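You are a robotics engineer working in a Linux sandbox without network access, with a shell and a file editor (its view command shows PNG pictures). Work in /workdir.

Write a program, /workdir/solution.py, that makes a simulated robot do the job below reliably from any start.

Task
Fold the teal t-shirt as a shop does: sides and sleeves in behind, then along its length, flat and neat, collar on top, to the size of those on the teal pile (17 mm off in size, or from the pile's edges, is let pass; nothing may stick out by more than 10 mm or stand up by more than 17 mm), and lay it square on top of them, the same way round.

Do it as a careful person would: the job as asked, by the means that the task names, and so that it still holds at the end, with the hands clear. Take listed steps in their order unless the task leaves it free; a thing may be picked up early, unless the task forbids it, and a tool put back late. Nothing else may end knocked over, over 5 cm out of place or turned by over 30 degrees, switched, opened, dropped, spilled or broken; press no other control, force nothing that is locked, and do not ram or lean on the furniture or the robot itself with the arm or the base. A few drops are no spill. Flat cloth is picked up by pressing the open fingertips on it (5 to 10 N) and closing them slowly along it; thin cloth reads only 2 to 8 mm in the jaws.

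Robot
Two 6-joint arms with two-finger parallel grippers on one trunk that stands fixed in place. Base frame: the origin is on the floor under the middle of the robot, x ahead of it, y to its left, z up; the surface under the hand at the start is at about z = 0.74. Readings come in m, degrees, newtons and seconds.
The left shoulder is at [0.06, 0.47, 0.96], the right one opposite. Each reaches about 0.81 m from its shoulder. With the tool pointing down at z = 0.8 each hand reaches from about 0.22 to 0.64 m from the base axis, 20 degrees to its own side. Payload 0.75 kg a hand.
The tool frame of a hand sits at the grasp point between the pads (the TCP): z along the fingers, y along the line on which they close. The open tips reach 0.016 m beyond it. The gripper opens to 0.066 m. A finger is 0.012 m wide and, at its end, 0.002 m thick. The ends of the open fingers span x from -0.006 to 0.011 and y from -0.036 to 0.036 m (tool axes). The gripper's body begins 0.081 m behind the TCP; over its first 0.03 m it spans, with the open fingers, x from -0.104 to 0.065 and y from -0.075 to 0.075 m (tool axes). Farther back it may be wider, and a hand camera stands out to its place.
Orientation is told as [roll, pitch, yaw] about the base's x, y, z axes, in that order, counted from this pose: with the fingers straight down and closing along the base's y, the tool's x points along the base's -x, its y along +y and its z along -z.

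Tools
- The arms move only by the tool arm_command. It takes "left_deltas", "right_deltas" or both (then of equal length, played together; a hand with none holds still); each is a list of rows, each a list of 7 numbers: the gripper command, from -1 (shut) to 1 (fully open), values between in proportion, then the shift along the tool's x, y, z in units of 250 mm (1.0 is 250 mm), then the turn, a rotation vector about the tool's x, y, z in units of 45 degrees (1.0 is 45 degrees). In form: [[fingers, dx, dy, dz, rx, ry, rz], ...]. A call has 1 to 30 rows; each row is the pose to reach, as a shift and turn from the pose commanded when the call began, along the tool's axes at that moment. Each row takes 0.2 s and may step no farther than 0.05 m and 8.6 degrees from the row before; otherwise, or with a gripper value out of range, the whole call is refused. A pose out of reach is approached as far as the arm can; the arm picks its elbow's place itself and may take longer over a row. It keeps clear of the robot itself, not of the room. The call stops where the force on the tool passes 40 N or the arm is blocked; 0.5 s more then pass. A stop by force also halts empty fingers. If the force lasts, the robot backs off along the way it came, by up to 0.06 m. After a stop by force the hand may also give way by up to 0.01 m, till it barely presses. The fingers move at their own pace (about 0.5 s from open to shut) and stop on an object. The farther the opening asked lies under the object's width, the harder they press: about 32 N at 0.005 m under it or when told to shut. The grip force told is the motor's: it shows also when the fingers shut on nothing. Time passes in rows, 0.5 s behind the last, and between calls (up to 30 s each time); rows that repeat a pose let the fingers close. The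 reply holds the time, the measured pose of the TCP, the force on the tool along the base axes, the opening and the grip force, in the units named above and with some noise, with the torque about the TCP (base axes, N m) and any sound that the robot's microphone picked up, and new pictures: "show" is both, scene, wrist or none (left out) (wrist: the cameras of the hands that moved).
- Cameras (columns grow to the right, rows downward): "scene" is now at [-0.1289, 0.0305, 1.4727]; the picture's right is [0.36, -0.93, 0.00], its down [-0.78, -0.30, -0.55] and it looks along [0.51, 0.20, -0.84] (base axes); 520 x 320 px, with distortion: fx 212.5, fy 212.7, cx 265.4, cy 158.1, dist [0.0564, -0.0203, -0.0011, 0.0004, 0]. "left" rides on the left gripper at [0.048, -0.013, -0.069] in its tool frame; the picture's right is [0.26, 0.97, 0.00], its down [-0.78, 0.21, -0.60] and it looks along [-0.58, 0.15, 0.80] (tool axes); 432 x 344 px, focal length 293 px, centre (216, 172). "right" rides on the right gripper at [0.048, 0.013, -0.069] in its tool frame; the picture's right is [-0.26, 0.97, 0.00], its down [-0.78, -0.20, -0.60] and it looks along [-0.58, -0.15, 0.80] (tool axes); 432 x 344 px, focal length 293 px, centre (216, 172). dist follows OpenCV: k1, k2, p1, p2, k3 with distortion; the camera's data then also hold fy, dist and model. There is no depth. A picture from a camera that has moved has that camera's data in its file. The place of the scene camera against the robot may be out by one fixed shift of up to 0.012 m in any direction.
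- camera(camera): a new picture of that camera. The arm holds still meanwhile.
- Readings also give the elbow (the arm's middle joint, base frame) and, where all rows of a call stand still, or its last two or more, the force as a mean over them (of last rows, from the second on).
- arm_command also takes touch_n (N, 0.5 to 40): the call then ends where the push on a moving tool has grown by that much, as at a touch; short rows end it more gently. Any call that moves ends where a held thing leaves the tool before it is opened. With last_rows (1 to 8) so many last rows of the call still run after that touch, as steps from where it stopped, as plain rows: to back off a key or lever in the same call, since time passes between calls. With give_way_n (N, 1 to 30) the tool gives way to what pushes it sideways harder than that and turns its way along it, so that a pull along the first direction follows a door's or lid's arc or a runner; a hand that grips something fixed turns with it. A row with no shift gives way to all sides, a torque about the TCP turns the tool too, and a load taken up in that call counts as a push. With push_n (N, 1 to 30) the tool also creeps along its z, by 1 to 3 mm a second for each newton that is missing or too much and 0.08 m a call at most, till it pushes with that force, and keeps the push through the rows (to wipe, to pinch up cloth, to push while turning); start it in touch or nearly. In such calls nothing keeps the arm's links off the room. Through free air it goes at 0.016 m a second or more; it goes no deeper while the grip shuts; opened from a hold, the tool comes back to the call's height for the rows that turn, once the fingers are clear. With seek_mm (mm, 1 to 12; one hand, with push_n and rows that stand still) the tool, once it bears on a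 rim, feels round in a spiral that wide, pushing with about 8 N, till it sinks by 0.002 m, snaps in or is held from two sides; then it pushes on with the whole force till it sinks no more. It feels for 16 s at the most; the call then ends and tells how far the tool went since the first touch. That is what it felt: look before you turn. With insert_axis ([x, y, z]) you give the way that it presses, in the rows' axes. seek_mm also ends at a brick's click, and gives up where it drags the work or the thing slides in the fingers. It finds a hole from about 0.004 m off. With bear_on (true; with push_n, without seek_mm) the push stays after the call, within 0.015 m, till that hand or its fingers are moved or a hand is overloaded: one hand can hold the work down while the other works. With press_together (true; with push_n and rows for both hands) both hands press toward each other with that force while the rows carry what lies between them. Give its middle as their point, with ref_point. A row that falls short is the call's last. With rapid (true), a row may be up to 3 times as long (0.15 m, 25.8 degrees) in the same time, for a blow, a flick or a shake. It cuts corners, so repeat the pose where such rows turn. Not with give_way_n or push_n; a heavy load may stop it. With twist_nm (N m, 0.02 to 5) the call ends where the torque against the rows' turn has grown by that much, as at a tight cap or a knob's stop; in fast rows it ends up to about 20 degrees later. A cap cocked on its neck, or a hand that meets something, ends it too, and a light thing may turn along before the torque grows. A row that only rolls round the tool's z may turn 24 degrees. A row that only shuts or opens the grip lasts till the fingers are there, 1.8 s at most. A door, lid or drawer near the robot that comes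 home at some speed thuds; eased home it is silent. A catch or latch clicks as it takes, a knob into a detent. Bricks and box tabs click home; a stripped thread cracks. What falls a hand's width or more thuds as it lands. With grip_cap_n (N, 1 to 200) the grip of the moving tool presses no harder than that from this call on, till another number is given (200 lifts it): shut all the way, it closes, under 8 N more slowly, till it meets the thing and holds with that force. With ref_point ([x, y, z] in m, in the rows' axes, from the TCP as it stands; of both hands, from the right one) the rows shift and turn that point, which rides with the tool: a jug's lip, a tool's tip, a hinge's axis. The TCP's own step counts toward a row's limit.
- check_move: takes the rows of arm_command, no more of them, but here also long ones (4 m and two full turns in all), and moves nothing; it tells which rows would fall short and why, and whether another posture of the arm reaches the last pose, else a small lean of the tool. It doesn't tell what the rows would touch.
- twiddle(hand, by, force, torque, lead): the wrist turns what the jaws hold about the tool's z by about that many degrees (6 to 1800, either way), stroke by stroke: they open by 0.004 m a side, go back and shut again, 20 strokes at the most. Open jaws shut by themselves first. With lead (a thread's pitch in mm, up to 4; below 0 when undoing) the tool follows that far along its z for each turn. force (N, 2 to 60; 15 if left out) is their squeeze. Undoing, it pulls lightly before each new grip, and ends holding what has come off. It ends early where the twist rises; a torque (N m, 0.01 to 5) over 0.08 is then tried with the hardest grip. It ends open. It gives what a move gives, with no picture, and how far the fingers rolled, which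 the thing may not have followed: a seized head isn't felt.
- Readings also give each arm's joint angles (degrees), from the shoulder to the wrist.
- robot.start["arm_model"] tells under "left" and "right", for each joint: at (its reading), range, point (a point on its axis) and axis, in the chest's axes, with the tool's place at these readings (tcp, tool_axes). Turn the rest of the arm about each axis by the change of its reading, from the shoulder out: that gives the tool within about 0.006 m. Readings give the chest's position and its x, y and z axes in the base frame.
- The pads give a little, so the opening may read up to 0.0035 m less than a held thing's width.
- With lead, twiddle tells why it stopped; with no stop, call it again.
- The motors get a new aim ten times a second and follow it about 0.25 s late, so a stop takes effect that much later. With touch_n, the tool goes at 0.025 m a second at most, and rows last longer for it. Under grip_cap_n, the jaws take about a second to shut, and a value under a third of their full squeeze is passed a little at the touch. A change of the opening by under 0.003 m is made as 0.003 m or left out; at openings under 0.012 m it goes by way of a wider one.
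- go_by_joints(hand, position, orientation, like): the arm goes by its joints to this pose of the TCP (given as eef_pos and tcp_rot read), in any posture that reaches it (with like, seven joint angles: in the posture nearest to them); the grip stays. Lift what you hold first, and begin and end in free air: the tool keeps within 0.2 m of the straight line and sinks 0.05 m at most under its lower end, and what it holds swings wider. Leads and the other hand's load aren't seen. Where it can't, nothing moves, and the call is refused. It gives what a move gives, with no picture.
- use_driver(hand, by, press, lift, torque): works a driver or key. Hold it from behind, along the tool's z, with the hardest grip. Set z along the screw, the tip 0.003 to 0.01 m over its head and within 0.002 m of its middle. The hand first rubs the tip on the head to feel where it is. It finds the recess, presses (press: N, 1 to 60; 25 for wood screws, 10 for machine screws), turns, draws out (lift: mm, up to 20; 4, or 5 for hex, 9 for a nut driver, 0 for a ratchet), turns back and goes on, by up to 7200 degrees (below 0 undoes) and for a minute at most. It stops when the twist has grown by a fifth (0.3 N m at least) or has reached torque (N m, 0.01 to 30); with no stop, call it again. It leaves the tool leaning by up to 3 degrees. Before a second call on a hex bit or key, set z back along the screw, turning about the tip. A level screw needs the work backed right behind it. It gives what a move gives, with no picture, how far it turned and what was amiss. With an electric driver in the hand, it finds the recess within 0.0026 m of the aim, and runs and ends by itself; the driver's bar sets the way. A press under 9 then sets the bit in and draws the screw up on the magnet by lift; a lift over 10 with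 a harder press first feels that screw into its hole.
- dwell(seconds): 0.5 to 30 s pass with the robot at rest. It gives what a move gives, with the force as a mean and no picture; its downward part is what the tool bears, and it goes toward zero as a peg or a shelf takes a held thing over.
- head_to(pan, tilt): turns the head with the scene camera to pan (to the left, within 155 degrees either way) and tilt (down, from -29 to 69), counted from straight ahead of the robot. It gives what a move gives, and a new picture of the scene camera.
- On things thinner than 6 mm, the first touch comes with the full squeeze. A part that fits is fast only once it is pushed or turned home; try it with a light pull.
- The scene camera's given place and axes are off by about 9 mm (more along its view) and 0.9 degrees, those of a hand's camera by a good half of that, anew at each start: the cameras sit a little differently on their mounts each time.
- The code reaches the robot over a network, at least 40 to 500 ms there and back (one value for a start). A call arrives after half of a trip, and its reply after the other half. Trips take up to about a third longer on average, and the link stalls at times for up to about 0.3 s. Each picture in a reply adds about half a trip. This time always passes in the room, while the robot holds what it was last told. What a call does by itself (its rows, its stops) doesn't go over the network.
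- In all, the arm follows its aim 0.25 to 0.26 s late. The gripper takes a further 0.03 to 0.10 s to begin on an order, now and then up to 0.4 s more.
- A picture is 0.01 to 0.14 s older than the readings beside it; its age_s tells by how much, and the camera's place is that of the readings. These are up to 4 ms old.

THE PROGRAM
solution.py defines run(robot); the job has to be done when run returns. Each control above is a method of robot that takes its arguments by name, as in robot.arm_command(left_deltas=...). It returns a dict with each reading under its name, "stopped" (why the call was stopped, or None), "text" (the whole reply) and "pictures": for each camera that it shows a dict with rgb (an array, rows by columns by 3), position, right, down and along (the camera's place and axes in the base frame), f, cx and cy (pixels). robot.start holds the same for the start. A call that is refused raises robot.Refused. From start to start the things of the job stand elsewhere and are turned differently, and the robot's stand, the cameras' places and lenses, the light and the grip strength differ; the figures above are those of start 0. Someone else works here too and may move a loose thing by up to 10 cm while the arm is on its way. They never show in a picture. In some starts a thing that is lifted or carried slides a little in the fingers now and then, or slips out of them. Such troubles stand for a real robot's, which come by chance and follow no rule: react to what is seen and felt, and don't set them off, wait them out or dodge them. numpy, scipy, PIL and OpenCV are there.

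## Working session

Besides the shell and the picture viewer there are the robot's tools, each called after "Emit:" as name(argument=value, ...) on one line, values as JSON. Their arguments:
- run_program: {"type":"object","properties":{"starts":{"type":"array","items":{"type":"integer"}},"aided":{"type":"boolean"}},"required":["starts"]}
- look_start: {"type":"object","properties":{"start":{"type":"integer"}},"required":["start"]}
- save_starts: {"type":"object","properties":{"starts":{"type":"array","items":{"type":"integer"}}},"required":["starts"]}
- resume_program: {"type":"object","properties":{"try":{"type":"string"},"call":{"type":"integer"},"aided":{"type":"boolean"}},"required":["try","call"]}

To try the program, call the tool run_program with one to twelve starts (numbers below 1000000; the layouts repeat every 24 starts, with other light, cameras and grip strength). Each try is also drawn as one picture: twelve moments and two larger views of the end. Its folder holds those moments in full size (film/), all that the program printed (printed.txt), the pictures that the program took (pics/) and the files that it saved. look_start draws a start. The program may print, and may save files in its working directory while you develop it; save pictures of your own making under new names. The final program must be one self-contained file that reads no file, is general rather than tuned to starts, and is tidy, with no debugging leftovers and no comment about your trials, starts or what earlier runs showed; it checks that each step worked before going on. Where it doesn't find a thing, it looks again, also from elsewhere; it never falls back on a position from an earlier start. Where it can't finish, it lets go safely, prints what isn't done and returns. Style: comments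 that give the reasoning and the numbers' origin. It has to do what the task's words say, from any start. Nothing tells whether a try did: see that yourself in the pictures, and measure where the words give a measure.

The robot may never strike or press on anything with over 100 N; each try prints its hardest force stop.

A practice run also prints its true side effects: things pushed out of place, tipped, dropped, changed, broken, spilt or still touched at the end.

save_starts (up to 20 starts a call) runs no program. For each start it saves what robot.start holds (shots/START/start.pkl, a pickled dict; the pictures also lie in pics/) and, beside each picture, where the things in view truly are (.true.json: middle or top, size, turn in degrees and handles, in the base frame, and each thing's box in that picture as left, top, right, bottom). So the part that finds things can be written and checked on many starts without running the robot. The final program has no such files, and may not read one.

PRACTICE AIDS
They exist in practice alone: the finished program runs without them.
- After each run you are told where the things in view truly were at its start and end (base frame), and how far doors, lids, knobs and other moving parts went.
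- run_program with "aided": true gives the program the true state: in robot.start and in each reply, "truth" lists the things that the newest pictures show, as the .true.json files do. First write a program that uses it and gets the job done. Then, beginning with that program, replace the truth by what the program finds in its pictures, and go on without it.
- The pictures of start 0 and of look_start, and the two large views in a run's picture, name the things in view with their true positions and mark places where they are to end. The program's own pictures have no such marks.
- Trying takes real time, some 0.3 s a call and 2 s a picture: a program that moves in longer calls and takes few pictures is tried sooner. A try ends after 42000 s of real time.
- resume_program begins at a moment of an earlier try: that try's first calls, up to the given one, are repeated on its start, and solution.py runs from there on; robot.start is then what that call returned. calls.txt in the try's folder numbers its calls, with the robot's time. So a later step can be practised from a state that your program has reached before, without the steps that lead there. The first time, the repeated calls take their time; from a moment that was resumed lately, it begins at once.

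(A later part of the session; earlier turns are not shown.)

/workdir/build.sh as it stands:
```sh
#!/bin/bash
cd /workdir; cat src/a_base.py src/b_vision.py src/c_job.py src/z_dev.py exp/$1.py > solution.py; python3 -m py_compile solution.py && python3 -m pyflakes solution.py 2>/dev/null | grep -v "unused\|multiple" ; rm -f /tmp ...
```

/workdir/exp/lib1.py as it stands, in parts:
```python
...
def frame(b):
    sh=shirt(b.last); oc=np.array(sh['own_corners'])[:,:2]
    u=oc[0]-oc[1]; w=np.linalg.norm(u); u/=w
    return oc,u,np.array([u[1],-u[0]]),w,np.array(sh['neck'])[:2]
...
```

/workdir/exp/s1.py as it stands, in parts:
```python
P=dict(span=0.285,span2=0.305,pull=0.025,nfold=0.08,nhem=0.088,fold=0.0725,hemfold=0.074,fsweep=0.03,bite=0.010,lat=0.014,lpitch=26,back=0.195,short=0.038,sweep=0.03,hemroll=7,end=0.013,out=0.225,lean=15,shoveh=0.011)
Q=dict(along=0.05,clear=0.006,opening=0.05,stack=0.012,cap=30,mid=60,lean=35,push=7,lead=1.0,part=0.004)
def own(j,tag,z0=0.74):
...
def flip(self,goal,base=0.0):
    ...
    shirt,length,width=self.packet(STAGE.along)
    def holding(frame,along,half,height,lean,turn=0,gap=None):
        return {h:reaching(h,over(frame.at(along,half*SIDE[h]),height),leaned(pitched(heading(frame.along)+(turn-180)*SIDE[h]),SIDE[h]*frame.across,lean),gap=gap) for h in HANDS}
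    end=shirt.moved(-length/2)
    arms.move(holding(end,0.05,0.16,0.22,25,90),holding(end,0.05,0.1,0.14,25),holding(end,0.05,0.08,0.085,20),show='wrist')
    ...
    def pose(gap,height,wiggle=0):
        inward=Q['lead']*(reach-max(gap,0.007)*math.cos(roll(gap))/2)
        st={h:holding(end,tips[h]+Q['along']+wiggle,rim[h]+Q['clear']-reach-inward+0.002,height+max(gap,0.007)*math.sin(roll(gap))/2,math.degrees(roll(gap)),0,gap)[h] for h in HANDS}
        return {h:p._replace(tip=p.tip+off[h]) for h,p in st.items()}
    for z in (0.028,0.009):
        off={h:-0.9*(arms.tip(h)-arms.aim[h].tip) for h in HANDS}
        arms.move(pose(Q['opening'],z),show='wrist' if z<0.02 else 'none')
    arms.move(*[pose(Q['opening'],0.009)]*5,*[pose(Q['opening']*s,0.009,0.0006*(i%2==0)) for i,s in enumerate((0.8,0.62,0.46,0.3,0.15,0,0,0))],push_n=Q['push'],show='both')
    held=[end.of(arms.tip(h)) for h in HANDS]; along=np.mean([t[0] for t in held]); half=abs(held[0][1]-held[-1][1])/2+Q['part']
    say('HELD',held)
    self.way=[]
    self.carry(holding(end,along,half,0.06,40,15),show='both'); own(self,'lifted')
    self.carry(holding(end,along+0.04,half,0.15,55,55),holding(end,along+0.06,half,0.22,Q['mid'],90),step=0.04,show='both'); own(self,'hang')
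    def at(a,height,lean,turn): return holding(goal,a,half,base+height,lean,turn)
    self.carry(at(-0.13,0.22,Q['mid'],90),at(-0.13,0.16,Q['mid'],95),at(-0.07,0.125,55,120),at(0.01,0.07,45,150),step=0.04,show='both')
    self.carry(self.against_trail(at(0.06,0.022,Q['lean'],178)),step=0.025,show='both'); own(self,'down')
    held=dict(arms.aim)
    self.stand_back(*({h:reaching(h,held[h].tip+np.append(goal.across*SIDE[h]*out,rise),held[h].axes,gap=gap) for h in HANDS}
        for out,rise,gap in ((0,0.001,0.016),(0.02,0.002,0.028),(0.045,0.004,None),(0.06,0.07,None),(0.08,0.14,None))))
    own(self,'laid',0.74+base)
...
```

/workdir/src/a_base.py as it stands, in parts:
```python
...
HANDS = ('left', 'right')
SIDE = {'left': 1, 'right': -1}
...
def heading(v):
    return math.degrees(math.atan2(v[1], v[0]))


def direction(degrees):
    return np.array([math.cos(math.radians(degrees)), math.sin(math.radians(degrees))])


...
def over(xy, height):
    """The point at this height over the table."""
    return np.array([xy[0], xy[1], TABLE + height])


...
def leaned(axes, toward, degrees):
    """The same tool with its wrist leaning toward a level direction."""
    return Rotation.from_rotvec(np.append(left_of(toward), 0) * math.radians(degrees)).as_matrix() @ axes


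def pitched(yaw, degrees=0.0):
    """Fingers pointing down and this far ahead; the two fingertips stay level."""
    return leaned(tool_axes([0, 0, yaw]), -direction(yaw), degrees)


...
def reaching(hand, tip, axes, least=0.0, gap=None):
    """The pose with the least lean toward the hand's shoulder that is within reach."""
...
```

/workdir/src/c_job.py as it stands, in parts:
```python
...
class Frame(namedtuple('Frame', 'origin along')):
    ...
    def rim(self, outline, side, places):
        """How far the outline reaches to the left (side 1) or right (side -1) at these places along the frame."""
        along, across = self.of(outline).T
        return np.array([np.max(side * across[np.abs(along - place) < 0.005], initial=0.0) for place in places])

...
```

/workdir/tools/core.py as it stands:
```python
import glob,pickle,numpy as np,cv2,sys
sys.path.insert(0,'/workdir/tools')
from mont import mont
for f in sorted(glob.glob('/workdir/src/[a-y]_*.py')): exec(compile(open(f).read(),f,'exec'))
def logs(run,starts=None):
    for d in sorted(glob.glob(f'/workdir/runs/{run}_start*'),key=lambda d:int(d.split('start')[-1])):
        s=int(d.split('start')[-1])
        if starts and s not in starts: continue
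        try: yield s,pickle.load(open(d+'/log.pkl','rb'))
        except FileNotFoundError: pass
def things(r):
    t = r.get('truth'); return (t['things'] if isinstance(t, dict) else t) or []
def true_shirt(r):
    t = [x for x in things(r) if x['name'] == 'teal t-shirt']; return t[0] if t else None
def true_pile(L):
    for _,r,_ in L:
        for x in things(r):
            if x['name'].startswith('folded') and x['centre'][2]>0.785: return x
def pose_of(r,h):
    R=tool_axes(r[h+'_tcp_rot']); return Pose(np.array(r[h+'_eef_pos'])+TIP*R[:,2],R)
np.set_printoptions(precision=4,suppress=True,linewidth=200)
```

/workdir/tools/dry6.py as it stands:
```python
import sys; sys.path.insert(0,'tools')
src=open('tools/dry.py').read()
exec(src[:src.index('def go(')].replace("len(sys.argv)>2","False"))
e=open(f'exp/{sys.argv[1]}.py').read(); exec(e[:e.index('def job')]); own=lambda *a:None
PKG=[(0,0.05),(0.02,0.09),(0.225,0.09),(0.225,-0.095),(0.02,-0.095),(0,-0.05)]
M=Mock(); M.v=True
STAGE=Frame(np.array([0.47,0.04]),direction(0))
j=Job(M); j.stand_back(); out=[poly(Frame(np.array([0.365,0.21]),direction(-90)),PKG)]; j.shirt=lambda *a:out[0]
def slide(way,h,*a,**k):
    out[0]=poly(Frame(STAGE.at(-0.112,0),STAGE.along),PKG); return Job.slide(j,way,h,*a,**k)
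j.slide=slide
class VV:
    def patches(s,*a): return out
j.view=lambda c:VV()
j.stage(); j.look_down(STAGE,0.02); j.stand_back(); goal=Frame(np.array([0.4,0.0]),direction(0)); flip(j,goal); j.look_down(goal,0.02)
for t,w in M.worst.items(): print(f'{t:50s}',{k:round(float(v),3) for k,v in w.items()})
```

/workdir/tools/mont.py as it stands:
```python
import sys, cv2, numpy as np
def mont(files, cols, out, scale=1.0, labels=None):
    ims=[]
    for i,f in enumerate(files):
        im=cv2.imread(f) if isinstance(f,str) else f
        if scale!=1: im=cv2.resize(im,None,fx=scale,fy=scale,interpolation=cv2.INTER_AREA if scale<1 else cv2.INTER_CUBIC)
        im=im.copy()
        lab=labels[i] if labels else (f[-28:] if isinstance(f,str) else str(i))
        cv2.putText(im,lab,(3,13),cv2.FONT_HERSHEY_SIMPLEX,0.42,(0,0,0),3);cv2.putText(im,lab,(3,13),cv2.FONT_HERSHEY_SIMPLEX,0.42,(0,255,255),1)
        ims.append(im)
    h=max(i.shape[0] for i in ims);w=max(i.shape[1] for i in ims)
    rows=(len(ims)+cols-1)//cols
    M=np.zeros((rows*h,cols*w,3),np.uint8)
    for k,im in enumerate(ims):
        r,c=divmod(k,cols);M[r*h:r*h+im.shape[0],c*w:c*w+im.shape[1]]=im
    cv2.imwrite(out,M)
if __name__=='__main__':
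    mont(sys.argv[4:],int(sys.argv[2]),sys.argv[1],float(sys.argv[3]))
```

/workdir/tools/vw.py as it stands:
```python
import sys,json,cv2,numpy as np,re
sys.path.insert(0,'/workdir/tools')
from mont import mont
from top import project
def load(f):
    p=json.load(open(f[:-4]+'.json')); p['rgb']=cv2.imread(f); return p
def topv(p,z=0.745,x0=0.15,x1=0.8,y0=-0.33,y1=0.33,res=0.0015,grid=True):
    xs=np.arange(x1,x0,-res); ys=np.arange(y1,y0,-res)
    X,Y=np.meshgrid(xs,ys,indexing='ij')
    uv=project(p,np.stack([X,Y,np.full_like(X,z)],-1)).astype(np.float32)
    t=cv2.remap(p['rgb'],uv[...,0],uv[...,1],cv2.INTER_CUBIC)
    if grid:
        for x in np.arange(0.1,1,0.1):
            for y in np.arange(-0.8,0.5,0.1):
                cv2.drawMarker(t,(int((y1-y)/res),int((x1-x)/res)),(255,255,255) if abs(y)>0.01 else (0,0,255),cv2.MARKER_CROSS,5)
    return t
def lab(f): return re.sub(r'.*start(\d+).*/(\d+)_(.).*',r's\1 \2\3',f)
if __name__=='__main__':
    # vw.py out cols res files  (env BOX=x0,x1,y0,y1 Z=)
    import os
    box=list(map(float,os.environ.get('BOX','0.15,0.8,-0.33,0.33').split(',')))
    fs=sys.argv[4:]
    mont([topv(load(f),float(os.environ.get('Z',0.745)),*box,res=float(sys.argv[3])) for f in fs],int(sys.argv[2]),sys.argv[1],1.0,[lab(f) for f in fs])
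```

```bash
cd /workdir && python3 - <<'EOF'
s=open('exp/s1.py').read()
s=s.replace("part=0.004)","part=0.004,slant=25)")
s=s.replace("""    def holding(frame,along,half,height,lean,turn=0,gap=None):
        return {h:reaching(h,over(frame.at(along,half*SIDE[h]),height),leaned(pitched(heading(frame.along)+(turn-180)*SIDE[h]),SIDE[h]*frame.across,lean),gap=gap) for h in HANDS}""",
"""    def holding(frame,along,half,height,lean,turn=0,gap=None):
        left=1-turn/90; yaw=heading(frame.along)
        return {h:reaching(h,over(frame.at(along,half*SIDE[h]),height),leaned(pitched(yaw-(90+left*(90-Q['slant']))*SIDE[h]),direction(yaw+(90+left*Q['slant'])*SIDE[h]),lean),gap=gap) for h in HANDS}""")
s=s.replace("""        st={h:holding(end,tips[h]+Q['along']+wiggle,rim[h]+Q['clear']-reach-inward+0.002,""","""        c,s_=direction(Q['slant']); deep=reach+inward-Q['clear']-0.002
        st={h:holding(end,tips[h]+Q['along']+wiggle+deep*s_,rim[h]-deep*c,""")
s=s.replace("along=0.05,","along=0.038,")
open('exp/s1.py','w').write(s)
EOF
V=flip python3 tools/dry6.py s1 2>&1 | cut -c1-220 | tail -60
```

```text
flip l [0.325 0.393 1.084] z[ 0.34 -0.25] [74. 29.] r [ 0.325 -0.377  1.084] z[0.34 0.25] [ 73. -25.] 0.643
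flip l [0.349 0.337 1.049] z[ 0.27 -0.33] [67. 40.] r [ 0.349 -0.303  1.049] z[0.27 0.33] [ 65. -32.] 0.539
flip l [0.373 0.281 1.013] z[ 0.17 -0.39] [63. 52.] r [ 0.373 -0.231  1.013] z[0.17 0.39] [ 60. -43.] 0.438
flip l [0.396 0.225 0.978] z[ 0.06 -0.42] [62. 66.] r [ 0.396 -0.158  0.978] z[0.06 0.42] [ 60. -56.] 0.325
flip l [0.408 0.191 0.951] z[ 0.02 -0.41] [60. 78.] r [ 0.408 -0.116  0.951] z[0.02 0.41] [ 60. -68.] 0.247
flip l [0.408 0.178 0.933] z[ 0.05 -0.39] [55. 90.] r [ 0.408 -0.103  0.933] z[0.05 0.39] [ 56. -80.] 0.218
flip l [0.408 0.165 0.915] z[ 0.09 -0.38] [ 50. 103.] r [ 0.408 -0.09   0.915] z[0.09 0.38] [ 51. -92.] 0.172
flip l [0.408 0.151 0.898] z[ 0.14 -0.38] [ 44. 115.] r [ 0.408 -0.076  0.898] z[0.14 0.38] [  46. -104.] 0.134
flip l [0.408 0.138 0.88 ] z[ 0.18 -0.38] [ 37. 128.] r [ 0.408 -0.063  0.88 ] z[0.18 0.38] [  41. -116.] 0.109
flip l [0.408 0.118 0.825] z[ 0.14 -0.31] [ 36. 122.] r [ 0.408 -0.043  0.825] z[0.14 0.31] [  42. -112.] 0.05
flip l [0.403 0.115 0.774] z[ 0.1  -0.22] [ 37. 117.] r [ 0.403 -0.04   0.774] z[0.1  0.22] [  45. -108.] 0.023
flip l [0.403 0.115 0.755] z[ 0.1  -0.22] [ 35. 118.] r [ 0.403 -0.04   0.755] z[0.1  0.22] [  42. -108.] 0.023
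flip l [0.403 0.115 0.755] z[ 0.1  -0.22] [ 35. 118.] r [ 0.403 -0.04   0.755] z[0.1  0.22] [  42. -108.] 0.023
flip l [0.406 0.111 0.755] z[ 0.13 -0.27] [ 30. 122.] r [ 0.406 -0.036  0.755] z[0.13 0.27] [  37. -111.] 0.027
flip l [0.41  0.102 0.755] z[ 0.21 -0.45] [ 16. 156.] r [ 0.41  -0.027  0.755] z[0.21 0.45] [  19. -128.] 0.057
flip l [0.412 0.096 0.751] z[ 0.21 -0.45] [ 16. 154.] r [ 0.412 -0.021  0.751] z[0.21 0.45] [  20. -127.] 0.045
flip l [0.412 0.096 0.751] z[ 0.21 -0.45] [ 16. 154.] r [ 0.412 -0.021  0.751] z[0.21 0.45] [  20. -127.] 0.045
flip.carry l [0.412 0.1   0.8  ] z[ 0.23 -0.6 ] [ 20. 178.] r [ 0.412 -0.025  0.8  ] z[0.23 0.6 ] [  17. -152.] 0.099
flip.carry l [0.428 0.1   0.836] z[ 0.18 -0.69] [ 29. 164.] r [ 0.428 -0.025  0.836] z[0.18 0.69] [  25. -148.] 0.135
flip.carry l [0.444 0.1   0.872] z[ 0.14 -0.77] [ 37. 153.] r [ 0.444 -0.025  0.872] z[0.14 0.77] [  32. -142.] 0.176
flip.carry l [0.457 0.1   0.907] z[ 0.1  -0.82] [ 45. 136.] r [ 0.457 -0.025  0.907] z[0.1  0.82] [  40. -126.] 0.203
flip.carry l [0.467 0.1   0.942] z[ 0.03 -0.85] [ 53. 114.] r [ 0.467 -0.025  0.942] z[0.03 0.85] [  48. -106.] 0.214
flip.carry l [0.405 0.088 0.96 ] z[-0.   -0.87] [ 51. 110.] r [ 0.405 -0.038  0.96 ] z[-0.    0.87] [  47. -105.] 0.221
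flip.carry l [0.337 0.075 0.96 ] z[-0.   -0.87] [ 44. 113.] r [ 0.337 -0.05   0.96 ] z[-0.    0.87] [  42. -111.] 0.221
flip.carry l [0.27  0.063 0.96 ] z[-0.   -0.87] [ 37. 116.] r [ 0.27  -0.063  0.96 ] z[-0.    0.87] [  37. -116.] 0.221
flip.carry l [0.27  0.063 0.9  ] z[-0.02 -0.87] [ 40. 130.] r [ 0.27  -0.063  0.9  ] z[-0.02  0.87] [  40. -130.] 0.221
flip.carry l [0.31  0.063 0.877] z[-0.08 -0.83] [ 43. 107.] r [ 0.31  -0.063  0.877] z[-0.08  0.83] [  43. -107.] 0.205
flip.carry l [0.35  0.062 0.851] z[-0.13 -0.78] [46. 84.] r [ 0.35  -0.062  0.851] z[-0.13  0.78] [ 46. -84.] 0.183
flip.carry l [0.39  0.062 0.824] z[-0.18 -0.71] [50. 62.] r [ 0.39  -0.062  0.824] z[-0.18  0.71] [ 50. -62.] 0.148
flip.carry l [0.443 0.062 0.778] z[-0.22 -0.58] [57. 26.] r [ 0.443 -0.062  0.778] z[-0.22  0.58] [ 57. -26.] 0.09
lip.stand_back l [0.46  0.083 0.764] z[-0.24 -0.52] [61. 16.] r [ 0.46  -0.083  0.764] z[-0.24  0.52] [ 61. -16.] 0.113
lip.stand_back l [0.46  0.115 0.799] z[-0.24 -0.52] [63. 18.] r [ 0.46  -0.115  0.799] z[-0.24  0.52] [ 63. -18.] 0.178
lip.stand_back l [0.46  0.133 0.867] z[-0.24 -0.52] [70. 14.] r [ 0.46  -0.133  0.867] z[-0.24  0.52] [ 70. -14.] 0.213
lip.stand_back l [0.442 0.177 0.926] z[-0.17 -0.49] [71. 13.] r [ 0.442 -0.177  0.926] z[-0.17  0.49] [ 71. -13.] 0.292
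lip.stand_back l [0.407 0.245 0.974] z[-0.02 -0.42] [68. 12.] r [ 0.407 -0.245  0.974] z[-0.02  0.42] [ 68. -12.] 0.409
lip.stand_back l [0.371 0.313 1.022] z[ 0.12 -0.34] [70. 11.] r [ 0.371 -0.313  1.022] z[0.12 0.34] [ 70. -11.] 0.525
lip.stand_back l [0.336 0.381 1.071] z[ 0.26 -0.24] [76. 13.] r [ 0.336 -0.381  1.071] z[0.26 0.24] [ 76. -13.] 0.64
lip.stand_back l [0.3  0.45 1.12] z[ 0.4  -0.14] [83. 23.] r [ 0.3  -0.45  1.12] z[0.4  0.14] [ 83. -23.] 0.756
stand_back                                         {'slack': 0.029, 'j7': 103.112, 'bend': 67.045, 'gap': 0.233, 'near': 0.241, 'low': 0.314}
stage.slide.slide.press                            {'slack': 0.006, 'j7': 114.327, 'bend': 26.82, 'gap': 0.006, 'near': 0.249, 'low': 0.075}
stage.slide.slide.press.stand_back                 {'slack': 0.01, 'j7': 94.439, 'bend': 37.783, 'gap': 0.035, 'near': 0.241, 'low': 0.12}
look_down                                          {'slack': -0.018, 'j7': 123.644, 'bend': 65.28, 'gap': 0.376, 'near': 0.253, 'low': 0.297}
flip                                               {'slack': 0.023, 'j7': 155.898, 'bend': 15.854, 'gap': 0.023, 'near': 0.257, 'low': 0.057}
flip.carry                                         {'slack': 0.013, 'j7': 177.571, 'bend': 16.87, 'gap': 0.071, 'near': 0.458, 'low': 0.057}
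flip.stand_back                                    {'slack': 0.013, 'j7': 23.41, 'bend': 60.431, 'gap': 0.073, 'near': 0.241, 'low': 0.058}
```

```bash
cd /workdir && sed -i 's/0.06,40,15)/0.06,32,28)/; s/0.15,55,55)/0.15,50,68)/' exp/s1.py && python3 tools/dry6.py s1 2>&1 | cut -c1-220 | tail -3; ./build.sh s1
```

```text
flip                                               {'slack': 0.023, 'j7': 155.898, 'bend': 15.854, 'gap': 0.023, 'near': 0.257, 'low': 0.057}
flip.carry                                         {'slack': 0.013, 'j7': 146.972, 'bend': 18.898, 'gap': 0.052, 'near': 0.458, 'low': 0.057}
flip.stand_back                                    {'slack': 0.013, 'j7': 23.41, 'bend': 60.431, 'gap': 0.073, 'near': 0.241, 'low': 0.058}
```

Emit:
resume_program(try="066_start149", call=55, aided=true)

```text
start 149: the program ran to its end; ended at 191 s after 12 calls; force stops 0; side effects: none; picture: runs/068_start149/film.png
truly, at the start (base frame, m): teal t-shirt middle [0.4, -0.067, 0.768], its own corners (two of the hem, then the upper outer ends) [[0.336, -0.052, 0.742], [0.369, -0.138, 0.742], [0.4, -0.164, 0.741], [0.352, 0.013, 0.741]], the middle of its top edge [0.501, -0.083, 0.742], 20% lying open
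truly, at the end (base frame, m): teal t-shirt middle [0.391, 0.003, 0.754], its own corners (two of the hem, then the upper outer ends) [[0.496, 0.037, 0.749], [0.485, -0.007, 0.75], [0.412, 0.056, 0.766], [0.4, -0.06, 0.749]], the middle of its top edge [0.493, -0.004, 0.773], 25% lying open
```

```bash
cd /workdir && grep -v "shirt \[" runs/068_start149/log.txt | cut -c1-230 | tail -42; python3 tools/pics.py /tmp/b.png 4 0.8 068 'l:flip,r:flip,r:look_down'
```

```text
[1] job.stand_back both t=159.6 real=1  
     left tip [0.2936, 0.4509, 1.1149] [-0.6, -23.4, -19.2] err [-6, 1, -5] F [-0.2, -0.3, -0.3] gap 0.0659  
     right tip [0.3159, -0.4771, 1.1218] [-0.7, -27.1, 22.6] err [16, -27, 2] F [1.3, -0.2, 0.9] gap 0.0657  
OWN stage fhem [ 9 45  7] nhem [ 14 -20   6] ncuff [89 65  5] fcuff [ 96 -62  17] neck [0.367, 0.027, 0.742] top 40 [[12, 86], [-1, -70], [203, -77], [206, 77]]
  > rectangle -> F(0.466,0.032,-0.1) 0.2361 0.1773
[2] job.flip both t=164.2 real=4  
     left tip [0.3911, 0.1214, 0.818] [18.2, -0.9, -154.8] err [-7, 9, -7] F [-1.8, 1.5, -0.3] gap 0.0659  
     right tip [0.4062, -0.0795, 0.8264] [-19.8, 2.2, 157.3] err [8, -32, 1] F [-1.1, -2.3, 0.5] gap 0.0657  
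RIM {'left': np.float64(0.07702879287724648), 'right': np.float64(0.08398245958645745)} {'left': np.float64(0.013025063220799292), 'right': np.float64(0.006981244326064837)}
[3] job.flip both t=165.5 real=7  
     left tip [0.4055, 0.096, 0.7732] [12.3, -0.6, -154.4] err [-7, 9, -7] F [-2.0, 1.7, 0.6] gap 0.05  
     right tip [0.4012, -0.0385, 0.773] [-13.6, 2.3, 157.2] err [9, -30, 0] F [-3.1, -2.2, 0.9] gap 0.05  
[4] job.flip both t=166.3 real=13  
     left tip [0.407, 0.0949, 0.7562] [12.5, -0.5, -154.1] err [-5, 9, -5] F [-0.7, -0.3, 0.3] gap 0.05  
     right tip [0.4028, -0.0373, 0.7582] [-13.9, 2.6, 157.1] err [11, -28, 3] F [-0.7, -0.8, 0.8] gap 0.05  
[5] job.flip! both t=174.4 real=103  
     left tip [0.4196, 0.071, 0.7456] [29.4, -0.4, -154.6] err [-1, 4, -12] F [-2.3, 2.9, 8.1] gap 0.0074  
     right tip [0.4158, -0.012, 0.7489] [-31.1, 2.8, 157.3] err [15, -22, -2] F [-1.4, -2.5, 8.7] gap 0.0067  
HELD [array([0.0715899 , 0.03861058]), array([ 0.06791943, -0.04439105])]
[6] job.flip.carry both t=175.9 real=120  
     left tip [0.4116, 0.0767, 0.7822] [27.5, -13.9, -139.3] err [-6, -1, -18] F [1.8, -1.4, -0.7] gap 0.007  
     right tip [0.408, -0.0199, 0.7741] [-25.9, -14.2, 138.7] err [-10, -7, -26] F [0.5, 0.3, -1.2] gap 0.0065  
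OWN lifted fhem [22 30 51] nhem [17 -7 19] ncuff [87 69 19] fcuff [ 90 -55  25] neck [0.361, 0.02, 0.757] top 88 [[1, 40], [-2, -28], [195, -76], [207, 76]]
[7] job.flip.carry both t=178.2 real=145  
     left tip [0.4698, 0.0794, 0.9339] [-2.8, -58.2, -88.1] err [-8, 2, -26] F [-0.8, -0.5, -1.5] gap 0.007  
     right tip [0.471, -0.0143, 0.9296] [3.6, -57.7, 87.5] err [-7, -1, -30] F [-0.3, 0.6, -0.1] gap 0.0065  
OWN hang fhem [ 53 -21 231] nhem [ 17 -18 206] ncuff [ 77   3 155] fcuff [-16 -60 137] neck [0.432, 0.017, 0.965] top 242 [[103, 13], [-43, -59], [-16, -97], [130, -13]]
[8] job.flip.carry both t=181.9 real=186  
     left tip [0.4024, 0.044, 0.8012] [-40.7, -20.1, -39.4] err [-8, -2, -9] F [-2.1, 0.0, 0.1] gap 0.007  
     right tip [0.4032, -0.0454, 0.8014] [40.9, -19.5, 39.1] err [-7, 0, -9] F [-2.3, -1.9, 0.8] gap 0.0063  
[9] job.flip.carry both t=183.2 real=203  
     left tip [0.4559, 0.0437, 0.7607] [-34.8, -0.4, -26.6] err [-11, -3, -9] F [-2.4, 2.0, 1.0] gap 0.007  
     right tip [0.4562, -0.0442, 0.7602] [35.0, -0.1, 26.8] err [-10, 1, -10] F [-3.3, -1.5, 0.5] gap 0.0065  
OWN down fhem [ -4 -40  23] nhem [11 -7 19] ncuff [ 79 -54  28] fcuff [81 56  9] neck [0.486, -0.013, 0.787] top 60 [[184, -84], [173, 84], [-4, 45], [4, -72]]
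[10] job.flip.stand_back both t=187.1 real=222  
     left tip [0.2966, 0.4473, 1.1125] [-0.8, -23.9, -19.5] err [-3, -3, -8] F [-0.1, 1.1, -0.5] gap 0.0655  
     right tip [0.2983, -0.447, 1.1131] [0.6, -23.9, 19.5] err [-2, 3, -7] F [-0.1, 0.3, 0.6] gap 0.0659  
OWN laid fhem [ -1 -41   9] nhem [ 8  3 10] ncuff [ 83 -57  26] fcuff [91 60  9] neck [0.493, -0.004, 0.773] top 42 [[188, -84], [184, 84], [-11, 68], [13, -106]]
[11] job.look_down right t=190.5 real=224  
     right tip [0.4003, 0.0105, 1.0198] [9.2, 34.3, -72.5] err [1, -1, -12] F [-2.6, -2.4, -1.2] gap 0.0659  
[12] job.look_down right t=191.2 real=224  
     right tip [0.4006, 0.011, 1.0298] [9.1, 34.4, -72.6] err [2, -1, -14] F [-2.7, -2.7, -1.2] gap 0.0659  
```

View /tmp/b.png

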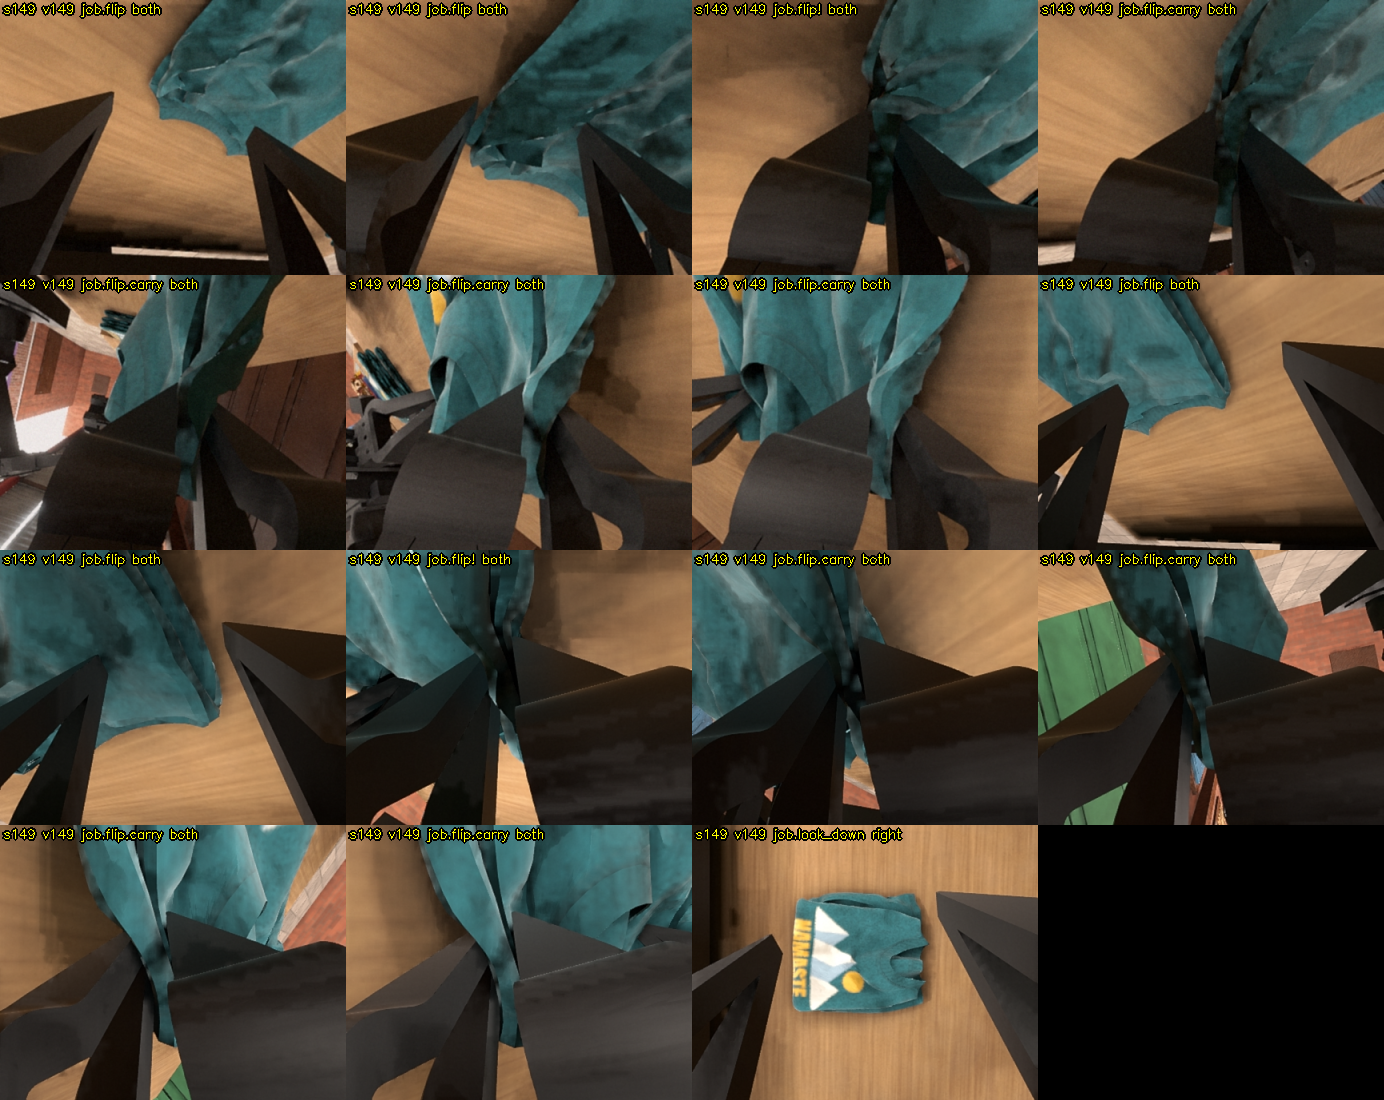

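```bash
cd /workdir && cat tools/u1.py; for s in 144 145 146 147 148 149 150 151 153 154 155; do echo "== $s"; grep -h "SHOVE\|NO WAY\|TROUBLE\|SLABS home\|SLABS squared\|stopped" runs/065_start$s/log.txt | cut -c1-170; grep -m1 "> folded" runs/065_start$s/log.txt; done
```

```text
import sys,pickle,glob,numpy as np
sys.path.insert(0,'/workdir/tools')
from core import *
for run in sys.argv[1:]:
  for d in sorted(glob.glob(f'/workdir/runs/{run}*')):
    L=pickle.load(open(d+'/log.pkl','rb')); print('==',d)
    for i,(tag,r,c) in enumerate(L):
        if 'shove' not in tag or 'stand_back' in tag: continue
        t=r.get('truth'); t=(t['things'] if isinstance(t,dict) else t) or []
        S=sorted([x for x in t if x['name'].startswith('fold')],key=lambda x:-x['centre'][2])
        if not S: continue
        f=Frame(np.array(S[0]['centre'][:2]),direction(S[0]['yaw']+90))
        R=tool_axes(r['right_tcp_rot']); tip=np.array(r['right_eef_pos'])+TIP*R[:,2]
        fs=[tip+s*0.034*R[:,1] for s in (1,-1)]
        print(i,[(x['centre'][0],x['centre'][1],x['yaw']+90) for x in S],'fing',[np.round(1000*np.r_[f.of(p),p[2]-0.74]).astype(int).tolist() for p in fs],'yaw',r['right_tcp_rot'][2],r['right_contact_force'])
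== 144
[12] job.first_side.attempt.spread.pinch! both t=26.7 real=77 stopped in row 7 (left hand): the held thing left the tool; the commanded pose is now the measured one 
SLABS squared [(0.375, -0.197, -4.0), (0.379, -0.207, -3.0)]
SHOVE -90 F(0.451,-0.391,-3.9) F(0.408,-0.394,-13.2)
NO WAY 0 [0.2458, -0.4066, 0.751] 0.058233262017938124 169.26154285278906
TROUBLE the pile is not back in its place
  > folded -> F(0.451,-0.391,-3.9)
== 145
SLABS squared [(0.373, -0.195, -1.0), (0.378, -0.203, 0.0)]
SHOVE -90 F(0.484,-0.444,-0.9) F(0.442,-0.449,-8.4)
SHOVE 0 F(0.505,-0.485,-1.0) F(0.437,-0.498,-152.4)
[142] job.return_pile.shove right t=335.0 real=2537 stopped in row 4 (right hand): the force on the tool passed its limit at 52 N (the readings are from after the stop); 
SHOVE 90 F(0.506,-0.527,-122.6) F(0.515,-0.472,0.6)
SLABS home [(0.51, -0.467, 1.0), (0.516, -0.472, 2.0), (0.514, -0.467, 0.0)]
  > folded -> F(0.504,-0.489,-1.0)
== 146
SLABS squared [(0.381, -0.184, 3.0)]
SHOVE -90 F(0.366,-0.430,-15.3) F(0.357,-0.428,-18.8)
SHOVE -90 F(0.357,-0.593,-27.2) F(0.314,-0.570,-31.3)
NO WAY 0 [0.174, -0.5035, 0.751] 0.050511852151076765 -156.59165985351677
TROUBLE the pile is not back in its place
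  > folded -> F(0.357,-0.593,-27.2)
== 147
[75] job.attempt.fold_length.pinch! both t=179.0 real=1402 stopped in row 7 (right hand): the held thing left the tool; the commanded pose is now the measured one 
SLABS squared [(0.373, -0.186, 6.0)]
SHOVE -90 F(0.425,-0.440,13.1) F(0.418,-0.451,3.1)
SHOVE -90 F(0.442,-0.524,16.0) F(0.436,-0.546,3.8)
SHOVE 90 F(0.442,-0.524,13.2) F(0.437,-0.545,6.6)
SHOVE 90 F(0.442,-0.524,15.5) F(0.437,-0.543,8.3)
SHOVE 90 F(0.442,-0.524,16.0) F(0.437,-0.544,8.2)
SHOVE 90 F(0.442,-0.524,16.0) F(0.437,-0.543,8.4)
SLABS home [(0.432, -0.523, 11.0), (0.44, -0.519, 13.0), (0.443, -0.518, 11.0)]
  > folded -> F(0.442,-0.524,16.0)
== 148
SLABS squared [(0.374, -0.197, 7.0)]
SHOVE -90 F(0.496,-0.429,10.4) F(0.449,-0.460,-19.7)
[118] job.return_pile.shove right t=315.1 real=2372 stopped in row 2 (right hand): the force on the tool passed its limit at 48 N (the readings are from after the stop); 
SHOVE 0 F(0.553,-0.517,12.1) F(0.457,-0.469,-24.6)
TROUBLE the pile is not back in its place
  > folded -> F(0.552,-0.535,12.1)
== 149
SLABS squared [(0.37, -0.188, 4.0), (0.376, -0.191, 6.0)]
SHOVE -90 F(0.386,-0.442,10.1) F(0.401,-0.452,9.8)
SHOVE -90 F(0.398,-0.652,13.8) F(0.427,-0.665,12.5)
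NO WAY 90 [0.5116, -0.784, 0.751] -0.017542560685445685 -140.58657253403052
SLABS home [(0.419, -0.648, 14.0), (0.426, -0.649, 14.0), (0.43, -0.637, 13.0)]
  > folded -> F(0.398,-0.652,13.8)
== 150
SLABS squared [(0.371, -0.196, 2.0), (0.378, -0.197, 5.0)]
SHOVE -90 F(0.470,-0.400,32.9) F(0.462,-0.400,31.0)
SLABS home [(0.461, -0.396, 28.0), (0.465, -0.4, 29.0), (0.467, -0.396, 30.0)]
  > folded -> F(0.470,-0.400,32.9)
== 151
SLABS squared [(0.388, -0.18, -4.0)]
SHOVE -90 F(0.406,-0.440,-12.0) F(0.392,-0.454,-16.7)
[124] job.return_pile.shove right t=322.9 real=2286 stopped in row 2 (right hand): the force on the tool passed its limit at 41 N (the readings are from after the stop); 
SHOVE -90 F(0.410,-0.641,-22.4) F(0.388,-0.572,-24.1)
TROUBLE the pile is not back in its place
  > folded -> F(0.424,-0.646,-22.4)
== 153
SLABS squared [(0.378, -0.176, 2.0)]
SHOVE -90 F(0.462,-0.442,-19.3) F(0.363,-0.407,-32.0)
SHOVE 0 F(0.544,-0.592,-29.9) F(0.564,-0.568,-30.0)
NO WAY -90 [0.6389, -0.4565, 0.751] -0.02936410416938695 126.04058563168569
SLABS home []
  > folded -> F(0.545,-0.594,-29.9)
== 154
SLABS squared [(0.378, -0.175, 2.0)]
SHOVE -90 F(0.399,-0.419,-29.8) F(0.353,-0.397,-37.0)
NO WAY 0 [0.2055, -0.3367, 0.751] 0.05402965641279485 151.9025080041835
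TROUBLE the pile is not back in its place
  > folded -> F(0.399,-0.419,-29.8)
== 155
SLABS squared [(0.376, -0.204, 4.0), (0.382, -0.205, 5.0)]
SHOVE -90 F(0.353,-0.382,8.0) F(0.362,-0.382,6.6)
SLABS home [(0.364, -0.381, 6.0), (0.371, -0.377, 6.0), (0.374, -0.357, 8.0)]
  > folded -> F(0.353,-0.382,8.0)
```

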